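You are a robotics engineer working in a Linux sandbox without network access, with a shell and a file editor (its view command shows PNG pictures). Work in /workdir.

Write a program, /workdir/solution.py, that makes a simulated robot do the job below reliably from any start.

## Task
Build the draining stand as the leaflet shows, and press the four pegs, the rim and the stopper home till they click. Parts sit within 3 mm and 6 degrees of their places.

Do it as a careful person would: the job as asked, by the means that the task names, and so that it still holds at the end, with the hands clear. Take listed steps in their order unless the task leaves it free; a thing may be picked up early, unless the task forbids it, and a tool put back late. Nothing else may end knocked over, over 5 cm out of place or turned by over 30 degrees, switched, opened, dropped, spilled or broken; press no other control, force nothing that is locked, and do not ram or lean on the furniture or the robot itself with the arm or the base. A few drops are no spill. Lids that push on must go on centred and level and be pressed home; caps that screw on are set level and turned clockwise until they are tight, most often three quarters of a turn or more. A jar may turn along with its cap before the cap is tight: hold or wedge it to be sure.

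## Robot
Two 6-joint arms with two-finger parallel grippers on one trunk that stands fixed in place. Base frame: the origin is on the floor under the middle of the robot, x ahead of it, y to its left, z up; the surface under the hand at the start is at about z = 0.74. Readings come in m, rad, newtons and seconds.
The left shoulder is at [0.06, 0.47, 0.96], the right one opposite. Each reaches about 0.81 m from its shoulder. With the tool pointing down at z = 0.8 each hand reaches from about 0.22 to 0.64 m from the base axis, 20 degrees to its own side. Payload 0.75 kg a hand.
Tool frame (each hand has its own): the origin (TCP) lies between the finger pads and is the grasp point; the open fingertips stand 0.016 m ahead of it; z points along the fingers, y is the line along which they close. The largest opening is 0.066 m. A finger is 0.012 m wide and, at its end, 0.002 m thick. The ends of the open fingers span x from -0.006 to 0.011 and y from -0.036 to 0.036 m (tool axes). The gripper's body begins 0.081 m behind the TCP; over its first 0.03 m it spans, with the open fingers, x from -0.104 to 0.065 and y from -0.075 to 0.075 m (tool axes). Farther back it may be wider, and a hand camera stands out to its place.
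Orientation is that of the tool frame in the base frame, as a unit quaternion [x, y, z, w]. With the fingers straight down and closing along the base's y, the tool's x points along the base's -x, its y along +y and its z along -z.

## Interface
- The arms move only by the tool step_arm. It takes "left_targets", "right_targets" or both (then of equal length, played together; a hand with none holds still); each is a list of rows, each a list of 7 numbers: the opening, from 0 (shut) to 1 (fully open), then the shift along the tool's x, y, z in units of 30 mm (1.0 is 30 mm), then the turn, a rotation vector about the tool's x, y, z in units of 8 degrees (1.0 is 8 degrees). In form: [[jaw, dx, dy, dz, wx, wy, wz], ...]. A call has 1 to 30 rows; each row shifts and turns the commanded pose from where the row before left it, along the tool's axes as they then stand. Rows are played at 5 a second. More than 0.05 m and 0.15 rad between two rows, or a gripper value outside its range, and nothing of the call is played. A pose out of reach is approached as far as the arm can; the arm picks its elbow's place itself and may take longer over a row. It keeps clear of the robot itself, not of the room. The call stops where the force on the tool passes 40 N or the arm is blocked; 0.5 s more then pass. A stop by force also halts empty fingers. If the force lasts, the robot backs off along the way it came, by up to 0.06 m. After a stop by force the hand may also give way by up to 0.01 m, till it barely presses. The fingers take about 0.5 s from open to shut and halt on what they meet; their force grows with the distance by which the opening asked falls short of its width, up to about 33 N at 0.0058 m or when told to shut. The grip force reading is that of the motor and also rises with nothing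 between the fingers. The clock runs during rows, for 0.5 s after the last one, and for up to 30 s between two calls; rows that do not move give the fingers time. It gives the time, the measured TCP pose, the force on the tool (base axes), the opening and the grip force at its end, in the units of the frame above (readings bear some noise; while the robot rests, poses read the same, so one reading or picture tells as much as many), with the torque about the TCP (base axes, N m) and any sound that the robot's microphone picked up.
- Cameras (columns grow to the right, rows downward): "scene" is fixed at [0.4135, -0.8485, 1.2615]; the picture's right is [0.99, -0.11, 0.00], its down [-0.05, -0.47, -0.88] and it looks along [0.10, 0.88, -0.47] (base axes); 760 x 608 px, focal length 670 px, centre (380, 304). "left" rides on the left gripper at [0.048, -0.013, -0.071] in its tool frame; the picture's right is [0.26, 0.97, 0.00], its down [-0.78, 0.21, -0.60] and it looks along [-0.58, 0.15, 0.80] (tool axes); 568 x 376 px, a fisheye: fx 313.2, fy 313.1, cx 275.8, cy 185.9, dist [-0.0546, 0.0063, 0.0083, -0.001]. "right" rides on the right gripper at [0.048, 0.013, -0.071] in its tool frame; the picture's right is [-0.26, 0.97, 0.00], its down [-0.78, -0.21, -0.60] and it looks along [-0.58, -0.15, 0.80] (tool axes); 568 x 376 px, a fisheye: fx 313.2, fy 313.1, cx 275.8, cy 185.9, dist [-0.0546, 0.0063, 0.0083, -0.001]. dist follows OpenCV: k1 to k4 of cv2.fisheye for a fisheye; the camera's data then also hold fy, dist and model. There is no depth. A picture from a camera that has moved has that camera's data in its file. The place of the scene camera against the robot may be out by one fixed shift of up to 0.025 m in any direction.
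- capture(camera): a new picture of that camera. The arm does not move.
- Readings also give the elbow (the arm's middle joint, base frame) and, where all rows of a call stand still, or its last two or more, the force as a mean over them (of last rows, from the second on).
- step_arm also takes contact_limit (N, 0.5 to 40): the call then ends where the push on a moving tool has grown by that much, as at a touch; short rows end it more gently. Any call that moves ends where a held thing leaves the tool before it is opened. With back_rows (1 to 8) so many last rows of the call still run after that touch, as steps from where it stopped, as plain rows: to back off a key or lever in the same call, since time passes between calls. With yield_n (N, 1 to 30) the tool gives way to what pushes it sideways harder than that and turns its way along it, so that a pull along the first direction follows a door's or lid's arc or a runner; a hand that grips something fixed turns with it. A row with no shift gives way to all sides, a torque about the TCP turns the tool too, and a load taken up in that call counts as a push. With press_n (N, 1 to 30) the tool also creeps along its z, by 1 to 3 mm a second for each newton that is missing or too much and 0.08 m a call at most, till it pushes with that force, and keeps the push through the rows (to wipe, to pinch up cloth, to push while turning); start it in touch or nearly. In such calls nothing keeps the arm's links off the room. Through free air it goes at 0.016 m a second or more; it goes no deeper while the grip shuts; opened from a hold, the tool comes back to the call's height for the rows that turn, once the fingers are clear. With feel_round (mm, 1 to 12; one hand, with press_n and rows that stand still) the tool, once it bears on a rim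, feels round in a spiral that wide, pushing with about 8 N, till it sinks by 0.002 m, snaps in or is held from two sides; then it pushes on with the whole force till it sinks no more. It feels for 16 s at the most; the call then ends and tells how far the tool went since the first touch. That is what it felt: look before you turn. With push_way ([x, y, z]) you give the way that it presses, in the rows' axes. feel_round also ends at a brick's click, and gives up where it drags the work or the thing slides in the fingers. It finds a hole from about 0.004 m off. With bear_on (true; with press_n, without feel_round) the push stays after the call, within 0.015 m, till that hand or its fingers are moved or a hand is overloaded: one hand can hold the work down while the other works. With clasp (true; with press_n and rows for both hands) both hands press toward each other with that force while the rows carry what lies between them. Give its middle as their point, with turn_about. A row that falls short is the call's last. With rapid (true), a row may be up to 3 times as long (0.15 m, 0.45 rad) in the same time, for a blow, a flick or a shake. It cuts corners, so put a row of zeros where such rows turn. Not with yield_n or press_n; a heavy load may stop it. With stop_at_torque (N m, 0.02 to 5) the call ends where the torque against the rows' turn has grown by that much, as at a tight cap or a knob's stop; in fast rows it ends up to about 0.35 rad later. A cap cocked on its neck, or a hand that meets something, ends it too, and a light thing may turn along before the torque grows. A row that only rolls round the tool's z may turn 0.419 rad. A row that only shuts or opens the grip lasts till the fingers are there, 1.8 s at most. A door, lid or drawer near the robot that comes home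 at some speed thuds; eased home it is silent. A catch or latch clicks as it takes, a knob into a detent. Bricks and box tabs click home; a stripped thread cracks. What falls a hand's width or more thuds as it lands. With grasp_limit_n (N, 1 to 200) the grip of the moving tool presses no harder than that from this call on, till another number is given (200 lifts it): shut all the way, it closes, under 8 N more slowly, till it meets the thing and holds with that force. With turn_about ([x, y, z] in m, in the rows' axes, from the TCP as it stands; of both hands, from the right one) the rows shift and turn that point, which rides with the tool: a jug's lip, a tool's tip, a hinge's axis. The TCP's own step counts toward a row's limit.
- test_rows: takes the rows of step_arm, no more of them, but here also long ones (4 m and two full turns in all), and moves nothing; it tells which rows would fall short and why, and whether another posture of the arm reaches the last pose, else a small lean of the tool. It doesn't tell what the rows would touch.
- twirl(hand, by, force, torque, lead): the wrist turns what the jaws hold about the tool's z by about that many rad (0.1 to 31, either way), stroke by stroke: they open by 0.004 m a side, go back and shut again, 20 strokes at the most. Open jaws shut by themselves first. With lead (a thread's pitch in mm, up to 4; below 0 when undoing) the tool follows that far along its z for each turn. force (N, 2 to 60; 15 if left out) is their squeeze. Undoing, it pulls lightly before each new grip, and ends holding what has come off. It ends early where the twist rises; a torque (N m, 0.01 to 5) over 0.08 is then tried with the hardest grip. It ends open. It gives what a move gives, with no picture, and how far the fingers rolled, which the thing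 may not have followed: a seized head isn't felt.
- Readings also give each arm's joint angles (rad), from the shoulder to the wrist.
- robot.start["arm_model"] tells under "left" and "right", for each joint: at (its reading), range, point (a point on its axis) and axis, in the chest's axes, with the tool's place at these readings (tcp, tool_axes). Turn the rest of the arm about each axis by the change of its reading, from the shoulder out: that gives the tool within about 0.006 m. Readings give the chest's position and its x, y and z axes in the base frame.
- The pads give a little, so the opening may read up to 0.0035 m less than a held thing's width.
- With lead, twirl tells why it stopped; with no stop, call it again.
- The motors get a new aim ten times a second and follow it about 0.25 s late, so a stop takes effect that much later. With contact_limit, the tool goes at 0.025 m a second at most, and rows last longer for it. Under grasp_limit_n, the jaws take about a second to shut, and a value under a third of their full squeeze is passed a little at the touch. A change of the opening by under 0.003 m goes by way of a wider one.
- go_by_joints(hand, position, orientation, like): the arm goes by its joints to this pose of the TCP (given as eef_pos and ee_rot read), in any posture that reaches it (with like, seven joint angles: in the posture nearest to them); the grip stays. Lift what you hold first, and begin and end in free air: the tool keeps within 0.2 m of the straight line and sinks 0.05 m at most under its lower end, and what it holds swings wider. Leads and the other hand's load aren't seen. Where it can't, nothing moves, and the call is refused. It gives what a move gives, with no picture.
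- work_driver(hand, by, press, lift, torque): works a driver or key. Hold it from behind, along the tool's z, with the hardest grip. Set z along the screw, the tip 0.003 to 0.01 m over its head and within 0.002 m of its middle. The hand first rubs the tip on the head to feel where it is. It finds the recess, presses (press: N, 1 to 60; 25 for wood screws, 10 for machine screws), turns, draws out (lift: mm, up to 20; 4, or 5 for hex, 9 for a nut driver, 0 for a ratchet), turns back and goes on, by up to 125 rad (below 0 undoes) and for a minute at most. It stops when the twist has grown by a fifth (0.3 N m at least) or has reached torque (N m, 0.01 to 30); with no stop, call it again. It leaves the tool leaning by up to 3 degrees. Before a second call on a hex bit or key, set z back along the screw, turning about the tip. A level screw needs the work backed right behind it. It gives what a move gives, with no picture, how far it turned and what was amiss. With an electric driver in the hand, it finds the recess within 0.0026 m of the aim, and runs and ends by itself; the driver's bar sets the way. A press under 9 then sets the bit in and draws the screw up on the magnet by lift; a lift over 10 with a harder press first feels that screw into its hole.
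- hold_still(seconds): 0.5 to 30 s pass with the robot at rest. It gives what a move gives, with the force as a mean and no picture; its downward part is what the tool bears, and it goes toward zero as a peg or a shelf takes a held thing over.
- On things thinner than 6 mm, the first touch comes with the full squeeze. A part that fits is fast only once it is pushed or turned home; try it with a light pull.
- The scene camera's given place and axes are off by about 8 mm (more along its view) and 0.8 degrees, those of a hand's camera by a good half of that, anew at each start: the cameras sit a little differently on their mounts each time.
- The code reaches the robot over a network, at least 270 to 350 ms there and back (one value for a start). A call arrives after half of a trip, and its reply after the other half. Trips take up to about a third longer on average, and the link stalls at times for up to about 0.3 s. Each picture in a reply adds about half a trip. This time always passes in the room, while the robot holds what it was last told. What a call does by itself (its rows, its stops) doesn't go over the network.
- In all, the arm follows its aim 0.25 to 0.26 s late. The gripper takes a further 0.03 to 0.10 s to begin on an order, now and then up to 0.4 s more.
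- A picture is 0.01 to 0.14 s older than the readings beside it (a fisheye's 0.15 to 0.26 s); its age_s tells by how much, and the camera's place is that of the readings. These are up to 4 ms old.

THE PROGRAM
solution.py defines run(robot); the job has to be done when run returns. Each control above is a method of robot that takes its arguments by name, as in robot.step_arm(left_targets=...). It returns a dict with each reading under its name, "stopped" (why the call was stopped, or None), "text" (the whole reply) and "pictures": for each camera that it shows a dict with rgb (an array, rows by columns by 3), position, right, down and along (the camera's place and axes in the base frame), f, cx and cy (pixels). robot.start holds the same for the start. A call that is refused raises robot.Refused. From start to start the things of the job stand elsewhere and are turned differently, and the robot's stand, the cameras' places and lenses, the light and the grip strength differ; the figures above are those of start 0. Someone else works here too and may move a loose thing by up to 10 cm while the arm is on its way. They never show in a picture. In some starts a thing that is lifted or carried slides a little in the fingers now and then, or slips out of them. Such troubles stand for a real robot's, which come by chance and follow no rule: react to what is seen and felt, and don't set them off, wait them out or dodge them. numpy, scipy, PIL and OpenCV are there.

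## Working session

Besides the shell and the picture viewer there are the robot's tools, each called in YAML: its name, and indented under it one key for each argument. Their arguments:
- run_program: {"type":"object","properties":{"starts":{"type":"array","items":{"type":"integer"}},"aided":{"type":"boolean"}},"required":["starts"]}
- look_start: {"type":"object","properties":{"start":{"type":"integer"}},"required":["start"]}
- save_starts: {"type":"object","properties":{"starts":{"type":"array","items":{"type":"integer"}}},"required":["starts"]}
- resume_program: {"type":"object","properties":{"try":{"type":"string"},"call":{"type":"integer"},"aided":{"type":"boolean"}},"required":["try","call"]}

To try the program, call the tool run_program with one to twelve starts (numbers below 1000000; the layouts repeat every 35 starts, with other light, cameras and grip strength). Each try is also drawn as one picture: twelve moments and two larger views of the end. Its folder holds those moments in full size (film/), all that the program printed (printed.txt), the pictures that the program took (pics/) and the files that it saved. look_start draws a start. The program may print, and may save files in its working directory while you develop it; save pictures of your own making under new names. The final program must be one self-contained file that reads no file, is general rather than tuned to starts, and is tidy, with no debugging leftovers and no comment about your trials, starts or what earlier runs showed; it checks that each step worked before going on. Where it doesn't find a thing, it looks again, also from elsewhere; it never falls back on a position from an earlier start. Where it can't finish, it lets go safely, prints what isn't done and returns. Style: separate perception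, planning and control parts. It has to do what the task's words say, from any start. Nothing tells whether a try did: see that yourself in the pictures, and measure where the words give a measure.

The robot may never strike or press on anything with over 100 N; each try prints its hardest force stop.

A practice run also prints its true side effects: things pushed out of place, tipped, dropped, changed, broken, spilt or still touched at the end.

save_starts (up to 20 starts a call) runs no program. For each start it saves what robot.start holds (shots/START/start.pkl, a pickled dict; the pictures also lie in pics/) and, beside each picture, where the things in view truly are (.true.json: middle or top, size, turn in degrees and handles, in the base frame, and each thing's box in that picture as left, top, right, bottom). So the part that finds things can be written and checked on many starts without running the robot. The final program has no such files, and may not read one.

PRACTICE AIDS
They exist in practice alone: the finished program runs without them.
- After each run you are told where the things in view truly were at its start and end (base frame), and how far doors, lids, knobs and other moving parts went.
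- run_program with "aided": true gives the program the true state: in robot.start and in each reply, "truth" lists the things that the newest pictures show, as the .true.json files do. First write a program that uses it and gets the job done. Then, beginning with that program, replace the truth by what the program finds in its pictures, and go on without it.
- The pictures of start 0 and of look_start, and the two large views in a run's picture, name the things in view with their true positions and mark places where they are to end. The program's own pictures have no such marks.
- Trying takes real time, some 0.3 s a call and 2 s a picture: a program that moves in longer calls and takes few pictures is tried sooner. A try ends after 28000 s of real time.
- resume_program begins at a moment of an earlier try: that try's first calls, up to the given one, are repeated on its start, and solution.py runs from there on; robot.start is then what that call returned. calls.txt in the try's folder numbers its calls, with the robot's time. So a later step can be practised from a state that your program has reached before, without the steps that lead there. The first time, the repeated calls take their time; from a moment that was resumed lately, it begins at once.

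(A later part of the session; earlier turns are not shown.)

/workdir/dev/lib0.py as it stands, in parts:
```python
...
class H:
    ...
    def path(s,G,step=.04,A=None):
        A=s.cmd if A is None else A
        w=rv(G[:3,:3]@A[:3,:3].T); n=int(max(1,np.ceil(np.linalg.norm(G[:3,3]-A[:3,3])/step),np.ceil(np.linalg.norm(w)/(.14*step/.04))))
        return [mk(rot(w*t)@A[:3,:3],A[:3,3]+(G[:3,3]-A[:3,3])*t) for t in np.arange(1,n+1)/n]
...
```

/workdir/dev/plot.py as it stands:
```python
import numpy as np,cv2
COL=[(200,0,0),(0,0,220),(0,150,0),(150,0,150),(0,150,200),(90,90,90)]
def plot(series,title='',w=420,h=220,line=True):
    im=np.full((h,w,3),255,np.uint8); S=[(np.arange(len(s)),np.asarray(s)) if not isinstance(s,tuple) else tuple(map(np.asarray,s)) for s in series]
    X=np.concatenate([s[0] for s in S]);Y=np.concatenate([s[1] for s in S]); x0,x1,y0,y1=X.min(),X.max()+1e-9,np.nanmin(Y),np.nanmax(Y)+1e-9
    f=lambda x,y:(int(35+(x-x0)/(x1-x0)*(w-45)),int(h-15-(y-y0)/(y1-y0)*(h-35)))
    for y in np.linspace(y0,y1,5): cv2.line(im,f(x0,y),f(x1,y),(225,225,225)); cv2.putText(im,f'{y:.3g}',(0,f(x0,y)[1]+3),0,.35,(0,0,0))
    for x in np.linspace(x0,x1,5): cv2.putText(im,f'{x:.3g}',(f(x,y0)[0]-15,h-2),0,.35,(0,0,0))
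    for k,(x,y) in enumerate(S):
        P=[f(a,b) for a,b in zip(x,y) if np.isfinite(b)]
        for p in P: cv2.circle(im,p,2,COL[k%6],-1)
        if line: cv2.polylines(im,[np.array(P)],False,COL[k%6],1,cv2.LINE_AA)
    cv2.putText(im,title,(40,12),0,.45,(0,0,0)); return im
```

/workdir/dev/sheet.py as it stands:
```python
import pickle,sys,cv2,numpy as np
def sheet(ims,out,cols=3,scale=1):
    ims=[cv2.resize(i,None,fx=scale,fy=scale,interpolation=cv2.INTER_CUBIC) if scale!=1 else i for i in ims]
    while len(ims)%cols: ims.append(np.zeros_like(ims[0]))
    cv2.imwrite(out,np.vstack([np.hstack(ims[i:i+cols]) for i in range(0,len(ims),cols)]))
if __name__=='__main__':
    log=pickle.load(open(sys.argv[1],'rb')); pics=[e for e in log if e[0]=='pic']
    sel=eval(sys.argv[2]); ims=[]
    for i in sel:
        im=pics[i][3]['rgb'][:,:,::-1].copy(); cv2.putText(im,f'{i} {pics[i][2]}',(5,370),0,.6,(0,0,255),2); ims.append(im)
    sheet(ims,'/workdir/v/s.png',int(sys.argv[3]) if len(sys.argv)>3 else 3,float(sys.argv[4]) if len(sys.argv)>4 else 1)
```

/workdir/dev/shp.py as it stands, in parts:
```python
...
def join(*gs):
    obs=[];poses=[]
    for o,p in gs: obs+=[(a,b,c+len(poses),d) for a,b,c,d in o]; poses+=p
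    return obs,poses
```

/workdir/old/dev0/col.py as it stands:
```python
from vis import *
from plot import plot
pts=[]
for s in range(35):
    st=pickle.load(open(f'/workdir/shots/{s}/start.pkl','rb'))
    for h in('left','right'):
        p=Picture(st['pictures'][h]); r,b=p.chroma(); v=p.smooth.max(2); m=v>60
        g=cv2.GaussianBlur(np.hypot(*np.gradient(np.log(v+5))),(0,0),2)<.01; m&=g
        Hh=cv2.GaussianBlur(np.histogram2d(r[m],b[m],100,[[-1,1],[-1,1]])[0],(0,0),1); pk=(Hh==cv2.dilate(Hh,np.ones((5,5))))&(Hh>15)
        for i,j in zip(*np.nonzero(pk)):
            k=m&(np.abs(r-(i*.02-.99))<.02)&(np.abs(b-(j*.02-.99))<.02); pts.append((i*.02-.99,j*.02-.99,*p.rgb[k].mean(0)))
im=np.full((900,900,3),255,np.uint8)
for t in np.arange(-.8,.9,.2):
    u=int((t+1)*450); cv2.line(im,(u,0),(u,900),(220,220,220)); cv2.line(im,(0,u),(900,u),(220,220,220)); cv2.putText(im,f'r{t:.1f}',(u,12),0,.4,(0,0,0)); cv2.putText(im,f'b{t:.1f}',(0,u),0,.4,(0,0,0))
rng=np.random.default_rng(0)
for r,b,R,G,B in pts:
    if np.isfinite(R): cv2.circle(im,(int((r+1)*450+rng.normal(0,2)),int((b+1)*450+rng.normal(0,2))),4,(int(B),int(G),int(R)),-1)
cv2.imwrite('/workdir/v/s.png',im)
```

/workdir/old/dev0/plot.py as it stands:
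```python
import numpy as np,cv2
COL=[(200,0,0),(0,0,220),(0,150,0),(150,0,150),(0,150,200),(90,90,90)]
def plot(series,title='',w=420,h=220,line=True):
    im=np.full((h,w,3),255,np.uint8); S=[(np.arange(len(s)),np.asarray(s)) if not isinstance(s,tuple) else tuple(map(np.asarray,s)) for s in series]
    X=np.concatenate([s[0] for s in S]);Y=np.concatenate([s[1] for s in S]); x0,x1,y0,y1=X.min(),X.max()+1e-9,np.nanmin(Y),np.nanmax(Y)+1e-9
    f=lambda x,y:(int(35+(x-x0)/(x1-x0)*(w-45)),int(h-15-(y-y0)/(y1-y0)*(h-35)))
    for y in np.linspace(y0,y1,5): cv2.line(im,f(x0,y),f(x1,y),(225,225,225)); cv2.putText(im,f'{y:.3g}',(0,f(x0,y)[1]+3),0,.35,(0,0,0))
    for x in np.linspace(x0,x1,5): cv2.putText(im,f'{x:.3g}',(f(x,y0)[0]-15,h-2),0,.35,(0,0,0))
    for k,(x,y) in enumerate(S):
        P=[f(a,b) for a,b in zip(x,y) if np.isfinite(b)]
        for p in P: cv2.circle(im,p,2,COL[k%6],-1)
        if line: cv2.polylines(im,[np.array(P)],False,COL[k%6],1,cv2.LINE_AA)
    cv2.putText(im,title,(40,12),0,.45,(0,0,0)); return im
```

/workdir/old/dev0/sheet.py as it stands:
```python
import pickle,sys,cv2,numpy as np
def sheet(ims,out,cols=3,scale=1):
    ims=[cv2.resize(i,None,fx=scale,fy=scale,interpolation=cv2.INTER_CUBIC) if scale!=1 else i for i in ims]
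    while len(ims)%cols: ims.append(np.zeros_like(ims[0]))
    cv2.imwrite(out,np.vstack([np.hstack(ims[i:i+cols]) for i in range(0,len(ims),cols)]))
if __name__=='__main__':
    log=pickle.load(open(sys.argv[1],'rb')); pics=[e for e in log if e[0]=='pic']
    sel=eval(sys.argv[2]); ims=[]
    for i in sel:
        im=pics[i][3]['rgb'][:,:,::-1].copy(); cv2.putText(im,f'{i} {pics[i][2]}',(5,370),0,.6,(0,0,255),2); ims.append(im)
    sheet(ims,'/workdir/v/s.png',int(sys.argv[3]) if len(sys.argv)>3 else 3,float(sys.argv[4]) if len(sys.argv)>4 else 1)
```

View /workdir/runs/012_start78/film.png

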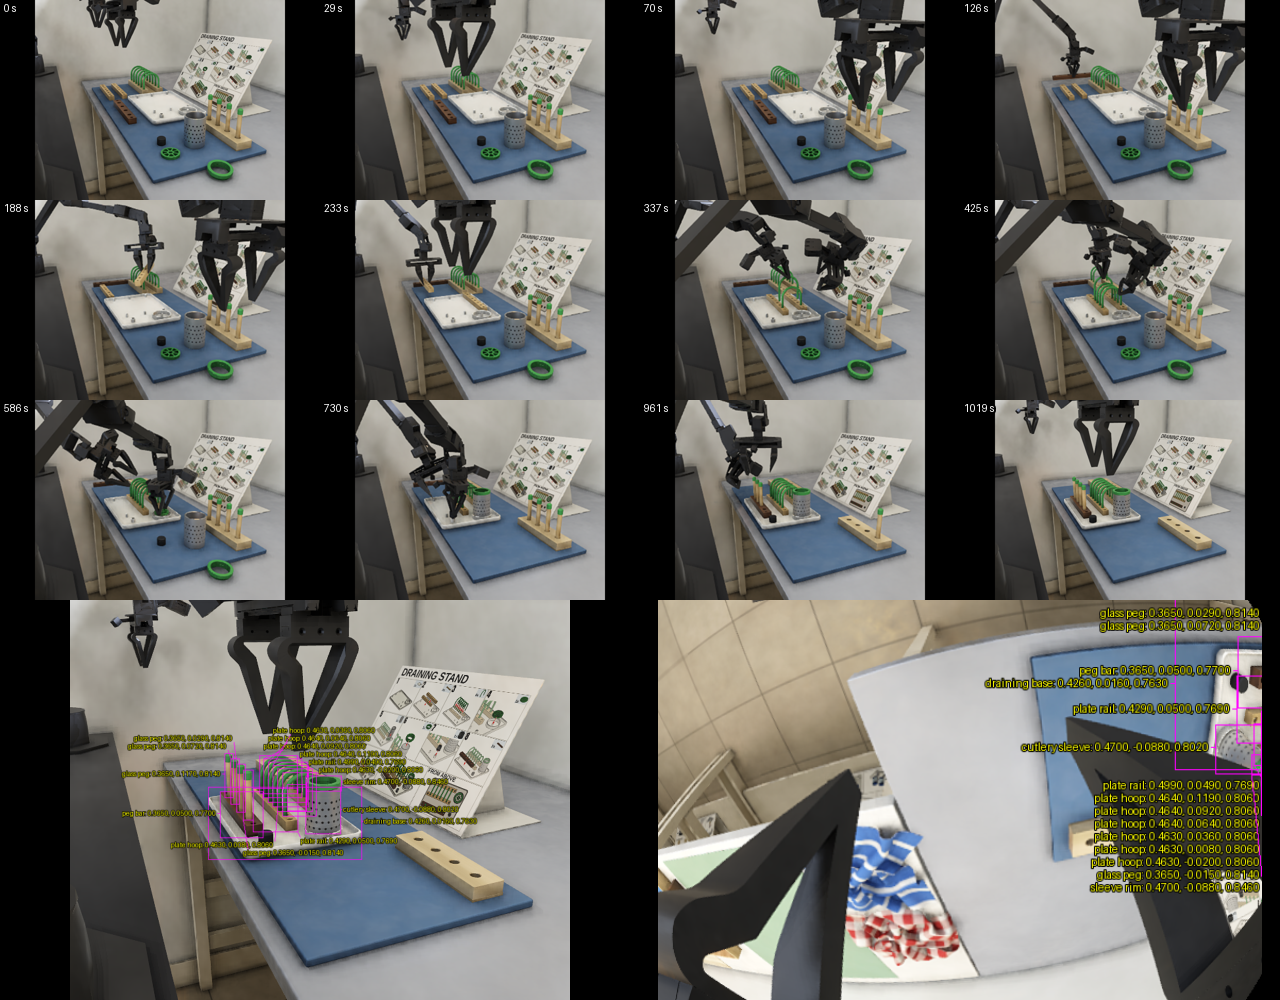

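```bash
cd /workdir && cut -c1-130 runs/012_start70/say.txt | grep -v settle | awk '$1>=215 || /base|aside/' | grep -v "watch\|gripped" | head -190
```

```text
34 base shift [-50.   0.   0.]
34  grip base left cost 0.2 (0, -97.5, 12.5) lean 0 gap 21
56    over ['base', 'rail']: miss 2.52 h 30.7 tilt 0.5 l0.62 r0.72 F [-2.4  0.1 -0.7] gap 21.3
78    over ['base', 'rail']: miss 1.32 h 28.7 tilt 0.4 l0.72 r0.71 F [10.3 -6.9  0.1] gap 21.3
99    over ['base', 'hoop']: miss 4.34 h 35.7 tilt 1.2 l0.81 r0.97 F [ 4.1 -5.1  0.9] gap 6.5
117    over ['base', 'hoop']: miss 2.15 h 32.2 tilt 1.1 l0.73 r0.99 F [-1.1  4.2 -1.6] gap 7.0
144    over ['base', 'hoop']: miss 2.39 h 32.6 tilt 0.8 l1.00 r0.95 F [-8.4  8.8 -2.1] gap 7.0
161    over ['base', 'hoop']: miss 2.10 h 34.1 tilt 0.7 l0.98 r0.92 F [-7.8  6.8 -0.9] gap 7.1
182    over ['base', 'hoop']: miss 3.37 h 31.9 tilt 0.9 l0.90 r0.99 F [ 8.3 -6.4  2.7] gap 6.7
204    over ['base', 'hoop']: miss 2.35 h 32.1 tilt 1.1 l1.00 r0.98 F [ 6.8 -5.2  2.2] gap 6.8
213 base shift [-0.  0.  0.]
221    held 0.74 gap 47.9
228 SETBACK the grid cannot be put in as it was held
228  grip grid right cost 1.3 (0, 0, 7.3) lean 30 gap 66
236    held 0.69 gap 47.2
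240    over ['base', 'grid']: miss 0.90 h 31.3 tilt 0.1 l0.79 r0.71 F [-11.2 -10.   -0.7] gap 47.2
243    aligned: miss 1.66 h 17.6 tilt 0.2  F [-2.2 -1.8 -2.4] gap 47.2
244    pecked: miss 0.32 h 6.1 tilt 0.1  F [-8.4 -6.6  0.1] gap 47.2
248    left True False rel [103.2   45.47   5.24]: miss 0.97 h -1.6 tilt 1.4 l0.34 r0.76 
248 == checkpoint sleeve real 681 cpu 45
248  grip sleeve right cost 1.0 (0, 0, 72) lean 40 gap 66
257    held 0.65 gap 55.2
264    over ['base', 'sleeve']: miss 0.20 h 25.2 tilt 0.4 l0.88 r0.85 F [6.2 8.4 1. ] gap 55.2
266    aligned: miss 0.38 h 16.8 tilt 0.2  F [-5.3 -7.8 -0.9] gap 55.2
267    pecked: miss 0.37 h 8.3 tilt 0.1  F [ 6.   9.3 -0.4] gap 55.2
268    press 3: miss 1.08 h 0.1 tilt 0.2  F [ 0.6 -2.7 10.5] gap 55.2
272    left True False rel [104.39  43.66   5.69]: miss 1.24 h -1.1 tilt 0.2 l0.83 r0.71 
272 == checkpoint rim real 747 cpu 49
272  grip rim right cost 0.4 (0, 0, 12) lean 30 gap 66
279    held 0.70 gap 55.6
282    over ['base', 'rim']: miss 1.14 h 21.8 tilt 0.3 l0.64 r0.64 F [9.9 9.6 2.6] gap 55.6
285    aligned: miss 0.89 h 9.4 tilt 0.1  F [5.5 3.7 0.5] gap 55.6
286    pecked: miss 1.88 h 2.9 tilt 0.2  F [-7.1 -7.  -0.2] gap 55.6
287    heard snap
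287    press 3: miss 0.71 h 1.2 tilt 0.2  F [ 4.6  4.6 11.6] gap 55.6
291    left True True rel [104.32  44.28  84.98]: miss 0.77 h 0.7 tilt 0.3 l0.65 r0.85 
291 == checkpoint stopper real 795 cpu 51
291  grip stopper right cost 0.0 (0, 0, 12) lean 10 gap 41
300    held 0.70 gap 22.8
304    over ['base', 'stopper']: miss 3.02 h 29.7 tilt 1.8 l0.93 r1.00 F [4.9 5.6 1.8] gap 22.8
307    aligned: miss 1.03 h 15.1 tilt 0.1  F [ 7.8  9.8 -3.7] gap 22.8
308    pecked: miss 0.65 h 9.9 tilt 0.2  F [4.3 6.2 1.8] gap 22.8
309    heard snap
309    press 3: miss 0.11 h 0.7 tilt 0.1  F [ 5.3  6.2 16.3] gap 22.9
313    left True True rel [103.84 -54.75   7.  ]: miss 0.06 h 0.2 tilt 0.6 l1.00 r1.00 
313 == checkpoint  real 853 cpu 54
313 base shift [-0.  0.  0.]
313 == checkpoint peg bar real 853 cpu 54
313  grip peg bar left cost 0.0 (0, 0, 11) lean 0 gap 45
326    held 0.26 gap 27.4
330    over ['base']: miss 1.37 h 30.5 tilt 0.0 l0.19 r0.28 F [-5.1  4.8  0.2] gap 27.4
334    aligned: miss 0.62 h 17.2 tilt 0.1  F [-2.1  0.7 -0.5] gap 27.4
335    pecked: miss 0.51 h 4.9 tilt 0.3  F [-6.8  4.8 -1.8] gap 27.4
336    press 3: miss 0.90 h 0.4 tilt 0.1  F [-7.5  9.  10.8] gap 27.4
340    left True False rel [-33.8  -61.74   6.91]: miss 0.31 h 0.2 tilt 0.2 l0.48 r0.57 
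340 == checkpoint peg real 929 cpu 59
340  grip peg right cost 1.8 (0, 0, 91) lean 50 gap 31
347    held 0.74 gap 13.0
352    MOVED base [-2.11 -8.64 -0.16  0.05  0.01  0.04] agr 0.85
352    over ['base']: miss 10.80 h 31.5 tilt 0.4 l0.45 r0.46 F [ 8.7 14.4  1.9] gap 13.0
358    aligned: miss 2.92 h 21.0 tilt 0.7  F [-2.1 -4.3 -4.2] gap 13.0
359    pecked: miss 3.00 h 20.5 tilt 0.7  F [ 9.4 14.3  3.8] gap 13.0
363    aligned: miss 1.65 h 23.7 tilt 0.4  F [ 6.5 12.1 -1.8] gap 13.0
364    pecked: miss 4.15 h 20.5 tilt 1.1  F [12.  21.6  4.3] gap 13.0
368    aligned: miss 0.70 h 23.1 tilt 0.3  F [1.1 0.6 0.6] gap 13.0
369    pecked: miss 2.03 h 20.4 tilt 0.9  F [5.2 9.9 4.3] gap 13.0
370 SETBACK the peg does not enter its seat
375    MOVED base [ 0.44  6.31  0.04 -0.    0.01 -0.12] agr 0.67
375    MOVED base [-0.85 -9.33 -0.1   0.07  0.02  0.02] agr 0.93
375    over ['base', 'peg']: miss 2.45 h 34.2 tilt 2.0 r0.52 F [-3.4 -5.6 -0.2] gap 13.0
378    aligned: miss 0.93 h 24.1 tilt 0.3  F [ 4.8  6.6 -2.4] gap 13.0
379    pecked: miss 3.00 h 20.9 tilt 0.8  F [ -6.5 -12.1   2.4] gap 13.0
383    aligned: miss 1.82 h 23.1 tilt 0.2  F [ 0.  -0.4  0.8] gap 13.0
384    pecked: miss 3.42 h 20.9 tilt 1.0  F [2.7 4.5 3.2] gap 13.0
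388    aligned: miss 2.33 h 23.5 tilt 0.4  F [-0.6 -2.2 -1.9] gap 13.0
389    pecked: miss 3.12 h 20.8 tilt 0.8  F [3.4 5.7 2.9] gap 13.0
390 SETBACK the peg does not enter its seat
394    MOVED base [-0.16 -4.74  0.09  0.01 -0.04 -0.41] agr 0.83
394    over ['base', 'peg']: miss 10.17 h 33.6 tilt 7.3 l0.84 r0.38 F [-2.1 -5.9 -1.8] gap 13.0
398    MOVED base [ 3.12  4.39 -0.12  0.12 -0.08  0.08] agr 0.84
398    over ['base', 'peg']: miss 6.03 h 36.1 tilt 1.6 l0.51 r0.73 F [-3.6 -4.8  0.7] gap 13.0
400    aligned: miss 0.59 h 22.5 tilt 0.2  F [11.  12.6 -6.4] gap 13.0
401    pecked: miss 2.18 h 19.9 tilt 0.5  F [1.8 0.3 2.6] gap 13.0
405    aligned: miss 1.13 h 22.8 tilt 0.1  F [ 4.2  6.2 -4.1] gap 13.0
406    pecked: miss 3.18 h 20.4 tilt 0.8  F [-2.1 -1.7  1.4] gap 13.0
410    aligned: miss 1.02 h 22.5 tilt 0.0  F [ 2.   4.1 -4.1] gap 13.0
411    pecked: miss 3.47 h 20.3 tilt 0.8  F [2.9 3.4 0.8] gap 13.0
412 SETBACK the peg does not enter its seat
415    over ['base', 'peg']: miss 3.49 h 35.5 tilt 1.3 l0.54 r0.75 F [ 3.3  5.8 -3.3] gap 13.0
416    aligned: miss 0.55 h 23.0 tilt 0.1  F [2.1 2.8 0.3] gap 13.0
417    pecked: miss 2.54 h 20.8 tilt 0.7  F [-4.4 -4.7  3.9] gap 13.0
421    aligned: miss 1.31 h 23.3 tilt 0.1  F [-0.7  0.3 -1. ] gap 13.0
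422    pecked: miss 1.22 h 20.1 tilt 0.6  F [-6.1 -7.3  3.3] gap 13.0
426    aligned: miss 1.12 h 21.3 tilt 0.1  F [0.3 0.2 0. ] gap 13.0
427    pecked: miss 3.62 h 20.4 tilt 0.7  F [1.3 0.3 1.7] gap 13.0
428 SETBACK the peg does not enter its seat
431    over ['base', 'peg']: miss 4.01 h 37.8 tilt 1.4 l0.55 r0.74 F [ 8.8 12.1 -4.8] gap 13.0
434    aligned: miss 1.55 h 20.6 tilt 0.3  F [-0.8  1.1 -3.9] gap 13.0
435    pecked: miss 2.54 h 20.3 tilt 0.6  F [5.7 5.5 0.9] gap 13.0
439    aligned: miss 1.99 h 23.0 tilt 0.0  F [-5.8 -4.6 -1.4] gap 13.0
440    pecked: miss 1.85 h 20.5 tilt 0.6  F [-6.8 -7.5  3.9] gap 13.0
444    aligned: miss 2.56 h 25.1 tilt 0.3  F [ 6.5  8.4 -3.9] gap 13.0
445    pecked: miss 3.25 h 20.8 tilt 0.8  F [0.4 0.5 2.7] gap 13.0
446 SETBACK the peg does not enter its seat
451    MOVED peg [ -6.97 -14.03  -4.09  -9.93   4.65   0.03] agr 0.80
451    over ['base', 'peg']: miss 16.73 h 28.2 tilt 10.9 l0.80 F [11.  12.2 -5.2] gap 13.0
456    MOVED base [-1.29  7.33  0.75 -0.2   0.02  0.1 ] agr 0.93
456    over ['base', 'peg']: miss 7.46 h 38.1 tilt 8.3 l0.51 r0.85 F [ 0.2  0.4 -0.5] gap 13.0
456 SETBACK the peg does not come to hang over its seat
461    over ['base', 'peg']: miss 5.94 h 35.9 tilt 0.4 l0.50 r0.67 F [-1.3 -2.3  0. ] gap 13.0
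462    aligned: miss 0.48 h 23.1 tilt 0.1  F [-1.9 -1.   0.1] gap 13.0
463    pecked: miss 1.09 h 17.8 tilt 0.5  F [-2.5 -2.9  2.4] gap 13.0
467    aligned: miss 2.26 h 24.4 tilt 0.2  F [ 1.9  1.4 -0.5] gap 13.0
468    pecked: miss 0.80 h 17.7 tilt 0.2  F [-5.1 -6.8  4.1] gap 13.0
472    aligned: miss 2.53 h 22.8 tilt 0.1  F [-0.3 -2.   0.8] gap 13.0
473    pecked: miss 3.71 h 19.6 tilt 0.5  F [2.9 4.7 1.9] gap 13.0
474 SETBACK the peg does not enter its seat
477    over ['base', 'peg']: miss 1.46 h 39.0 tilt 1.4 l0.67 r0.79 F [ 3.   4.6 -2.4] gap 13.0
480    aligned: miss 0.72 h 21.5 tilt 0.1  F [ 1.8  2.3 -1.5] gap 13.0
481    pecked: miss 1.22 h 15.2 tilt 0.3  F [1.1 4.6 0.9] gap 13.0
482    heard snap
482    press 3: miss 2.50 h 4.0 tilt 0.5  F [-6.5 -7.7 14.6] gap 13.0
488    left True True rel [-99.91 -61.17   9.12]: miss 0.48 h 2.3 tilt 0.9 l0.48 
488 == checkpoint peg real 2198 cpu 81
488  grip peg right cost 1.0 (0, 0, 91) lean 40 gap 31
496    held 0.88 gap 12.5
501    MOVED peg [ 0.36  0.24 -0.2   0.74 -0.6   0.  ] agr 0.70
501    over ['base', 'peg']: miss 2.65 h 30.8 tilt 0.4 l0.70 r0.65 F [-1.7 -2.6 -1.4] gap 12.5
504    aligned: miss 1.43 h 26.8 tilt 0.1  F [ 0.7 -0.7  1. ] gap 12.5
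505    pecked: miss 0.90 h 11.2 tilt 0.2  F [5.6 8.5 0.1] gap 12.5
506    press 3: miss 3.32 h 7.4 tilt 0.8  F [ 4.1  6.9 13.4] gap 12.5
506 SETBACK the peg sticks on its way home
507    heard snap
512    over ['base', 'peg']: miss 3.61 h 32.3 tilt 1.4 l0.00 r0.59 F [12.6 16.6 -0.9] gap 12.5
515    aligned: miss 0.62 h 21.6 tilt 0.2  F [ 8.1 13.1  0.1] gap 12.5
516    pecked: miss 1.38 h 12.9 tilt 0.1  F [-4.1 -5.9 -1.6] gap 12.5
517    press 3: miss 2.30 h 3.5 tilt 0.7  F [-4.7 -5.2 10.5] gap 12.5
521    left True True rel [-56.   -61.91  10.66]: miss 0.21 h 3.9 tilt 0.4 l0.59 r1.00 
521 == checkpoint peg real 2358 cpu 90
521  grip peg right cost 0.6 (0, 0, 91) lean 30 gap 31
528    held 0.78 gap 12.6
531    over ['base', 'peg']: miss 4.30 h 31.9 tilt 0.2 l0.73 r0.67 F [3.4 3.8 0. ] gap 12.6
534    aligned: miss 2.56 h 26.7 tilt 0.4  F [6.1 9.3 0.7] gap 12.6
535    pecked: miss 1.40 h 14.3 tilt 0.3  F [ 9.2 12.3  1.8] gap 12.6
536    heard snap
536    press 3: miss 1.62 h 3.3 tilt 0.5  F [ -9.4 -12.7  11.7] gap 12.6
540    left True True rel [-11.75 -62.23  10.37]: miss 0.32 h 3.6 tilt 0.5 l0.68 r0.85 
540 == checkpoint peg real 2428 cpu 92
540  grip peg right cost 0.4 (0, 0, 91) lean 20 gap 31
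542    MOVED peg [-1.55  1.89  0.48  2.05 -0.34  0.01] agr 0.54
547    held 0.56 gap 12.7
551    MOVED base [ 6.39  0.96  0.05 -0.02  0.03  1.07] agr 0.63
551    over ['base', 'peg']: miss 9.42 h 34.6 tilt 2.1 l0.90 r0.61 F [ -9.5 -13.1  -2.8] gap 12.7
554    MOVED base [-8.02  1.28 -0.14  0.06  0.02 -0.73] agr 0.81
554    MOVED base [ 6.53 -0.34 -0.01 -0.01  0.    1.01] agr 0.59
554    over ['base', 'peg']: miss 1.43 h 35.2 tilt 0.4 l0.73 r0.64 F [-7.7 -9.8 -4.1] gap 12.7
557    aligned: miss 1.43 h 27.5 tilt 0.2  F [-12.  -16.6  -1.9] gap 12.7
558    pecked: miss 4.36 h 20.0 tilt 1.0  F [10.2 12.   6.1] gap 12.7
562    aligned: miss 2.74 h 20.1 tilt 0.4  F [-6.1 -6.9 -2.9] gap 12.7
563    pecked: miss 3.30 h 19.9 tilt 0.8  F [1.3 3.3 5.1] gap 12.7
567    aligned: miss 2.02 h 20.0 tilt 0.3  F [ -8.  -10.3  -3.2] gap 12.6
568    pecked: miss 3.55 h 19.3 tilt 0.9  F [ 8.  10.1  7.7] gap 12.7
569 SETBACK the peg does not enter its seat
573    MOVED base [-7.95  1.79 -0.21  0.08  0.05 -0.79] agr 0.82
573    MOVED base [ 7.55  0.16  0.07 -0.02  0.01  0.92] agr 0.59
573    over ['base', 'peg']: miss 10.94 h 34.5 tilt 6.7 l0.00 r0.67 F [-11.6 -15.2  -2.9] gap 12.7
576    MOVED base [-7.16  1.28 -0.22 -0.01 -0.02 -0.91] agr 0.78
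576    MOVED base [ 6.91 -0.08  0.02 -0.02  0.01  1.31] agr 0.59
576    over ['base', 'peg']: miss 3.62 h 34.5 tilt 1.2 l0.92 r0.65 F [-4.1 -4.1 -4.2] gap 12.7
578    aligned: miss 0.68 h 23.0 tilt 0.1  F [ 5.4  5.7 -1.3] gap 12.7
579    pecked: miss 4.87 h 19.8 tilt 1.1  F [2.9 4.8 5.7] gap 12.7
583    aligned: miss 1.69 h 23.8 tilt 0.2  F [ 8.2 11.  -0.2] gap 12.7
584    pecked: miss 4.01 h 19.7 tilt 0.9  F [-3.  -4.1  2.9] gap 12.7
588    aligned: miss 1.03 h 23.2 tilt 0.1  F [-2.3 -2.7  0.8] gap 12.7
589    pecked: miss 4.59 h 19.7 tilt 0.9  F [3.4 5.1 4.8] gap 12.7
590 SETBACK the peg does not enter its seat
596    MOVED base [-6.6   0.83 -0.21 -0.05 -0.06 -0.9 ] agr 0.83
596    over ['base', 'peg']: miss 9.45 h 37.2 tilt 4.5 l0.93 r0.63 F [-2.5 -2.9 -1.1] gap 12.7
601    over ['base', 'peg']: miss 0.57 h 37.2 tilt 0.7 l0.61 r0.65 F [-0.5  1.5 -2.6] gap 12.7
604    aligned: miss 0.80 h 23.1 tilt 0.1  F [ 4.4  6.8 -1.9] gap 12.7
605    pecked: miss 2.11 h 19.0 tilt 0.4  F [2.2 3.  3.3] gap 12.7
609    aligned: miss 2.43 h 23.5 tilt 0.4  F [ 2.   2.9 -2.9] gap 12.7
610    pecked: miss 2.57 h 17.5 tilt 0.7  F [2.2 2.7 3.1] gap 12.7
614    aligned: miss 0.59 h 23.2 tilt 0.3  F [ 2.5  2.1 -3.3] gap 12.7
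615    pecked: miss 2.38 h 18.1 tilt 0.6  F [3.9 3.9 1.6] gap 12.7
616 SETBACK the peg does not enter its seat
622    over ['base', 'peg']: miss 2.95 h 36.7 tilt 1.7 l0.89 r0.66 F [1.8 1.9 1.8] gap 12.7
625    aligned: miss 1.00 h 19.4 tilt 0.3  F [2.3 2.9 0. ] gap 12.7
626    pecked: miss 1.68 h 13.7 tilt 0.3  F [7.8 8.3 3.3] gap 12.7
627    heard snap
```

```bash
cd /workdir && cut -c1-130 runs/012_start77/say.txt | grep -v settle | head -50;  cut -c1-130 runs/012_start99/say.txt | head -20
```

```text
34 stock 0.74 cast [ 0.02 -0.07] [-0.09 -0.1 ]
34    found peg bar 0.8 [386.87 -47.59 761.59] T0
34    found rail 0.93 [463.99 295.08 760.68] T0
34    found rail 0.81 [362.19 186.97 755.05] T26
34    found sleeve 0.71 [ 590.08 -422.51  783.12] T13
34    found rim 0.83 [ 454.69 -378.71  759.33] T0
34    found grid 0.8 [ 429.35 -233.18  755.3 ] T0
34    found stopper 0.95 [ 703.87 -379.95  751.94] T90
34 == checkpoint  real 101 cpu 25
34 base shift [-100.74    0.      0.  ]
34  aside peg bar to [ 535.21 -262.39  752.  ] yaw 90
34  grip peg bar right cost 0.0 (0, 0, 11) lean 1 gap 45
41    gripped 27.4 of 28
43    held 0.91 gap 27.4
50  aside rail to [390.45 288.83 752.  ] yaw 90
50  grip rail left cost 0.6 (0, 0, 10) lean 27 gap 39
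56    gripped 21.5 of 22
58    held 0.86 gap 21.5
65  grip base left cost 0.7 (0, -97.5, 12.5) lean 20 gap 21
70    gripped 3.7 of 4
75    hauled [479.48  14.2  753.13] -89.2
75 == checkpoint rail real 270 cpu 69
75  grip rail left cost 1.3 (0, 0, 10) lean 40 gap 39
82    gripped 21.2 of 22
84    held 0.68 gap 21.2
85    watch 0.14 -> 0.71
88    MOVED base [37.19 -8.38 -0.06  0.03  0.01 -0.08] agr 0.97
88    over ['base', 'rail']: miss 36.95 h 27.3 tilt 0.4 r0.91 l0.57 F [ 2.9 -1.4 -0.1] gap 21.2
95 SETBACK the rail cannot be put in as it was held
95  direct None staged inf
95 SETBACK no hand can take the rail to its seat
95  direct None staged inf
95 SETBACK no hand can take the rail to its seat
95  direct None staged inf
95 SETBACK no hand can take the rail to its seat
95  direct None staged inf
95 SETBACK no hand can take the rail to its seat
95  direct None staged inf
95 SETBACK no hand can take the rail to its seat
95  direct None staged inf
95 SETBACK no hand can take the rail to its seat
95  direct None staged inf
95 SETBACK no hand can take the rail to its seat
95  direct None staged inf
95 SETBACK no hand can take the rail to its seat
97 == checkpoint  real 663 cpu 390
34 stock 0.70 cast [ 0.04 -0.08] [ 0.03 -0.1 ]
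34    found peg bar 0.75 [379.    12.91 761.66] T0
34    found rail 0.81 [615.76 446.73 749.12] T0
34    found rail 0.71 [379.61 330.35 761.71] T0
34    found sleeve 0.77 [ 492.57 -325.26  793.76] T0
34    found rim 0.87 [ 339.06 -351.38  759.5 ] T0
34    found grid 0.81 [ 511.41 -406.66  749.77] T18
34    found stopper 0.69 [ 367.18 -118.73  761.96] T0
34 == checkpoint  real 94 cpu 22
34 base shift [-0.  0.  0.]
34 == checkpoint rail real 94 cpu 22
34  direct None staged inf
34 SETBACK no hand can take the rail to its seat
34  direct None staged inf
34 SETBACK no hand can take the rail to its seat
34  direct None staged inf
34 SETBACK no hand can take the rail to its seat
34  direct None staged inf
34 SETBACK no hand can take the rail to its seat
34  direct None staged inf
```

```bash
cd /workdir && cat > dev/ovs.py <<'EOF'
import sys,glob,cv2
from sheet import sheet
d=glob.glob(f'/workdir/runs/{sys.argv[1]}*')[0]; ims=[]
for a in sys.argv[2].split(','):
    lo,hi=(a.split('-')+[a])[:2] if '-' in a else (a,a)
    for f in sorted(glob.glob(d+'/ov/*.jpg')):
        if int(lo)<=int(f.split('/')[-1][:4])<=int(hi): ims.append(cv2.imread(f))
sheet(ims,'/workdir/v/s.png',int(sys.argv[3]) if len(sys.argv)>3 else 2,float(sys.argv[4]) if len(sys.argv)>4 else 1); print(len(ims))
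EOF
cd dev; head -3 ../runs/012_start70/say.txt; python ovs.py 012_start70 351-352,374-375,553-554
```

```text
34 stock 0.70 cast [ 0.1 -0.1] [ 0.04 -0.1 ]
34    found peg bar 0.55 [337.97   4.43 761.85] T0
34    found rail 0.9 [429.94 326.05 760.75] T1
6
```

View /workdir/v/s.png

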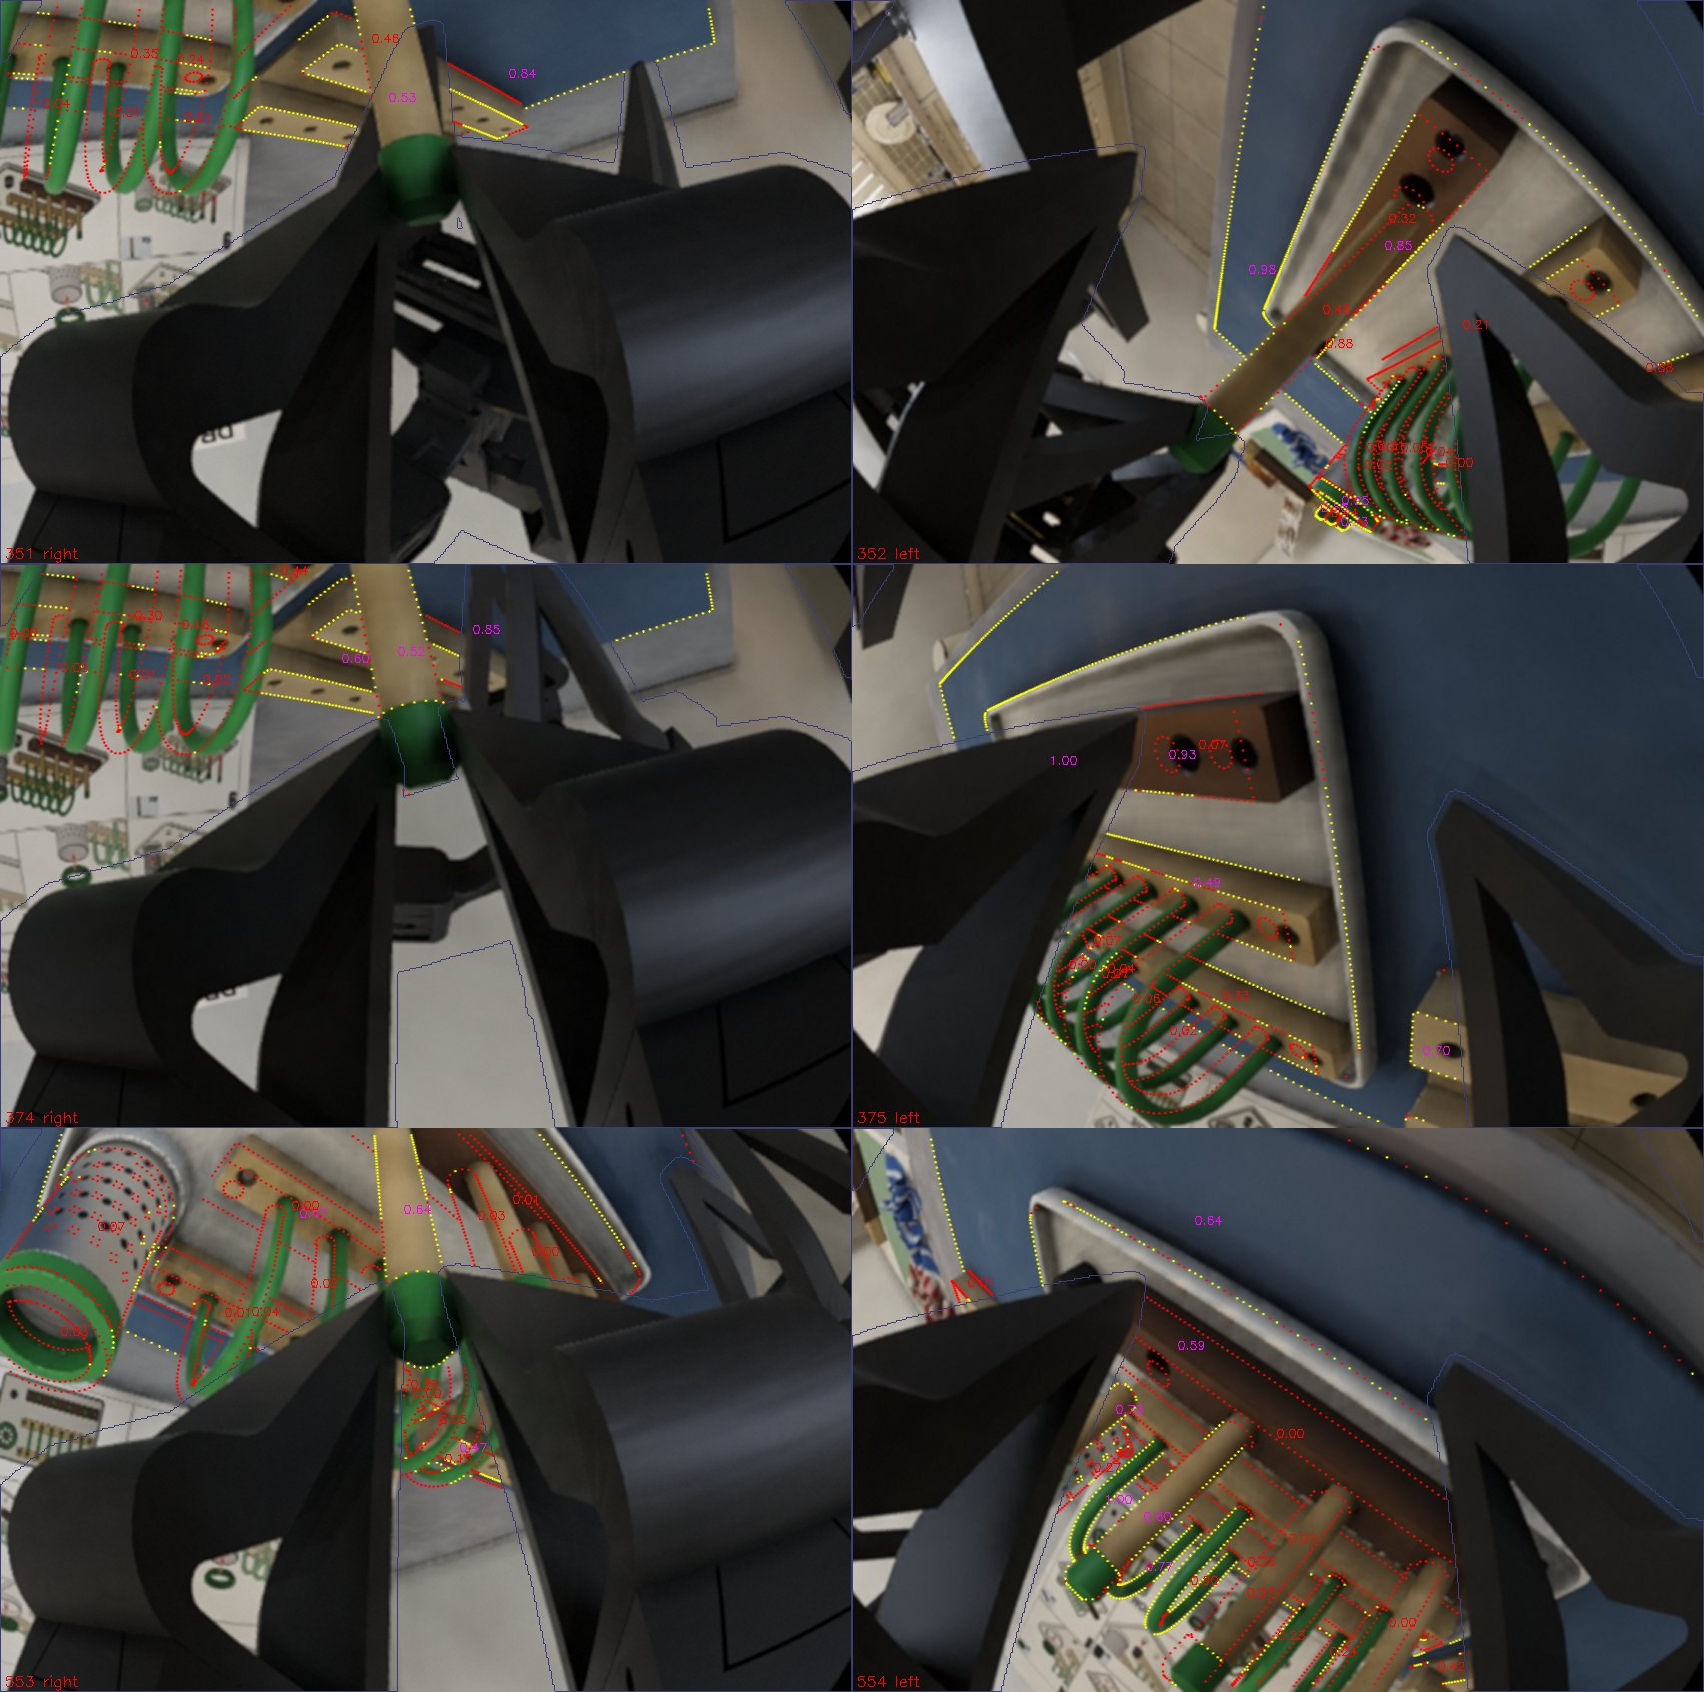

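```bash
cd /workdir && python - <<'EOF'
import glob,os
for r in ('012_start70','012_start78'):
    fs=sorted(glob.glob(f'runs/{r}/ov/*.jpg')); t0=os.path.getmtime(fs[0])
    print(r,' '.join(f'{os.path.basename(f)[:4]}:{os.path.getmtime(f)-t0:.0f}' for f in fs[::2] if int(os.path.basename(f)[:4])>320))
EOF
grep settle runs/012_start70/say.txt | awk '$1>=440 && $1<=560' | cut -c1-80 | head -50; awk '$1>=490 && $1<=560' runs/012_start70/trail.txt | cut -c1-100
```

```text
012_start70 0326:775 0330:789 0333:799 0340:816 0347:831 0352:884 0355:918 0375:1133 0394:1334 0398:1394 0415:1547 0431:1682 0451:1869 0456:1906 0461:1945 0477:2033 0486:2079 0491:2092 0500:2162 0511:2219 0520:2246 0523:2251 0530:2272 0539:2315 0542:2319 0550:2361 0553:2377 0572:2505 0575:2520 0595:2671 0600:2736 0621:2953 0630:3028
012_start78 0322:754 0325:760 0334:785 0341:808 0344:814 0353:887 0362:965 0365:972 0372:1004 0377:1088 0385:1164 0390:1183 0400:1283 0409:1363 0412:1373 0418:1394 0421:1417 0430:1491
442    settle [-0.97 -1.01 -2.13]
443    settle [1.25 1.07 1.06]
444    settle [0.49 0.67 2.08]
462    settle [ 0.33 -0.35  0.06]
465    settle [ 1.1  -0.69  1.4 ]
466    settle [ 1.3  -0.39  1.66]
467    settle [1.19 0.65 1.36]
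470    settle [-1.11 -0.55 -2.21]
471    settle [-1.06 -0.66 -1.3 ]
472    settle [-0.35  0.64 -0.22]
478    settle [-1.14 -2.22 -2.85]
479    settle [-1.21 -1.48 -2.77]
480    settle [-0.61  0.38 -1.52]
493    settle [-0.87  0.68 -0.92]
502    settle [ 0.07 -0.03  1.88]
503    settle [1.89 2.44 3.96]
504    settle [1.38 0.38 3.81]
513    settle [-1.96 -0.81 -1.83]
514    settle [-1.79 -0.68 -0.82]
515    settle [-0.19  0.6  -1.38]
525    settle [-0.02  0.19  0.32]
532    settle [-2.23 -1.93 -0.75]
533    settle [-1.23  0.3  -1.22]
534    settle [1.25 2.23 3.73]
544    settle [ 0.3  -0.06 -1.61]
555    settle [-0.17 -1.16 -0.96]
556    settle [-1.25 -1.25 -1.57]
557    settle [0.91 1.1  4.51]
560    settle [-1.54 -1.55 -3.09]
490 right odd 0.4 [ 1.28 -1.39  0.25  0.27 -2.33 -2.89]
492 right odd 0.9 [ 0.1  -0.32  0.8   1.21  2.97 -2.36]
493 right odd 0.9 [ 0.61 -0.28  0.57 -0.26  2.21 -3.83]
495 right odd 1.3 [ 0.57 -0.06 -0.5  -4.85  0.73  2.25]
497 right odd 2.3 [ 0.85  0.38  2.01  0.85 -0.71  1.87]
499 left odd 3.0 [-0.97  0.38  1.09  4.22 -0.05 -2.67]
502 right odd 1.3 [ 0.23 -0.31 -1.08  4.18  1.05 -0.09]
503 right odd 2.5 [-0.93 -1.56 -3.59 -6.46  6.72 -0.69]
504 right odd 2.5 [-0.96 -0.7  -3.78  1.77  1.35 -1.98]
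505 right odd 1.5 [ 0.21 -0.63  0.97 -2.96 -1.41  0.23]
507 right odd 0.4 [-0.13 -0.19  0.21  0.72 -2.61 -0.96]
508 left odd 0.6 [ 1.34 -0.44  1.55  3.03 -3.85 -0.81]
509 right odd 1.9 [ 0.3   0.98  2.33  2.84 -0.19  1.18]
510 left odd 1.4 [ 1.1  -1.27  0.95 -0.99  2.41 -3.36]
513 right odd 1.3 [ 1.38  0.35  0.9   1.29 -2.07 -1.53]
514 right odd 1.9 [ 0.83  0.45  0.5   2.27 -5.89  4.77]
515 right odd 1.2 [ 0.07 -0.14  1.02 -3.6  -0.12  3.46]
516 right odd 3.2 [ 0.85  1.1   0.19 -0.29  1.85  2.39]
519 right odd 0.8 [-0.21 -0.27 -0.89 -3.28  2.99  0.53]
522 right odd 2.9 [1.6  0.89 0.56 1.59 2.57 0.25]
524 right odd 0.7 [ 0.79 -0.16  0.58  0.21  1.29 -1.89]
525 right odd 0.7 [-0.03 -0.07 -0.27 -3.08 -0.63 -4.14]
527 right odd 1.1 [ 0.28  1.22  0.13  1.26  2.36 -0.58]
529 right odd 6.6 [ 1.23  1.53  1.52 -1.59  1.72 -3.3 ]
532 right odd 2.7 [ 1.49  1.16  0.35  4.17 -0.25  0.67]
533 right odd 0.4 [ 0.67 -0.13  0.81 -0.71 -2.1  -1.29]
534 right odd 2.3 [-0.62 -1.65 -3.52 -4.34  3.61 -1.55]
535 right odd 0.7 [ 0.1  -0.67 -0.7  -4.79 -0.13 -0.65]
538 right odd 3.7 [ 0.51  0.82 -2.63 -3.7   3.02 -0.41]
541 right odd 3.2 [-0.48 -2.46  1.08  1.   -0.22 -0.64]
543 right odd 0.3 [-0.12 -0.07  0.26 -1.69  1.02 -2.51]
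544 right odd 1.3 [-0.39  0.    0.9   1.03 -3.47 -2.81]
546 right odd 3.0 [ 1.3   1.06 -0.28  2.03  2.81  1.74]
548 right odd 2.9 [-0.18  1.83  0.82  1.55  1.17 -0.2 ]
549 left odd 1.4 [ 0.31 -1.1   0.18  0.65  0.57  1.42]
552 right odd 0.6 [ 0.85  0.15  0.19 -1.52 -0.46 -0.27]
555 right odd 0.8 [ 0.07  0.84  0.56 -0.84 -0.01 -2.19]
556 right odd 1.3 [ 0.85  0.8   1.03  1.6  -0.26 -1.77]
557 right odd 6.0 [-0.45 -0.9  -4.07 -1.4   2.81 -4.41]
558 right odd 9.1 [ -1.01  -2.35  -6.28 -13.07   9.32  -4.46]
559 right odd 2.5 [-1.19 -1.39 -0.4  -3.92  3.19  1.24]
560 right odd 2.1 [ 1.08  1.01  2.46  3.01 -2.07 -3.02]
```

```bash
cd /workdir/dev && cat col.py; python ovs.py 012_start70 500-501,511-512,329-330
```

```text
from t3 import *
def probe(S,v,t,pts):
    p=v.picture; P=carry(t.pose,np.array(pts)*MM); u=p.project(P); ok=p.open_at(u); eye=p.pose[:3,3]
    for sh,pl in S.bodies(t,S.mat): ok&=~sh.hides(carry(inverse(pl),eye),carry(inverse(pl),P+.003*unit(eye-P)),.003)
    if ok.sum()<3: return [np.nan]*3
    c=np.median(sample(p.smooth,u[ok][None])[0],0); l=np.log(c+6); return [l[0]-l[1],l[2]-l[1],c.max()]
G=lambda xs,ys,z:[(x,y,z) for x in xs for y in ys]
out={}
for s in sys.argv[1:]:
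    S,V,truth=survey_views(f'009_start{s}'); calibrate(S,V)
    for t in[S.bar,*S.rails]: find_loose(S,t,V)
    for v in V:
        S.enter(v)
        out.setdefault((s,v.arm.name),[]).append([probe(S,v,S.base,G((-100,-50,0,50),(-40,-20,35),7)),probe(S,v,S.mat,G(np.arange(-140,141,40),np.arange(-380,381,40),0)),probe(S,v,S.peg_holder,G((-17,17),(-80,-45,0,45,80),22)),
           probe(S,v,S.hoop_holder,G((-44,44),(-72,-36,0,36,72),22)),probe(S,v,S.rails[0],G((-56,-28,0,28,56),(0,),18)),probe(S,v,S.bar,G((-44,0,44),(-5,5),20))])
pickle.dump(out,open(f'/tmp/col{sys.argv[1]}.pkl','wb'))
6
```

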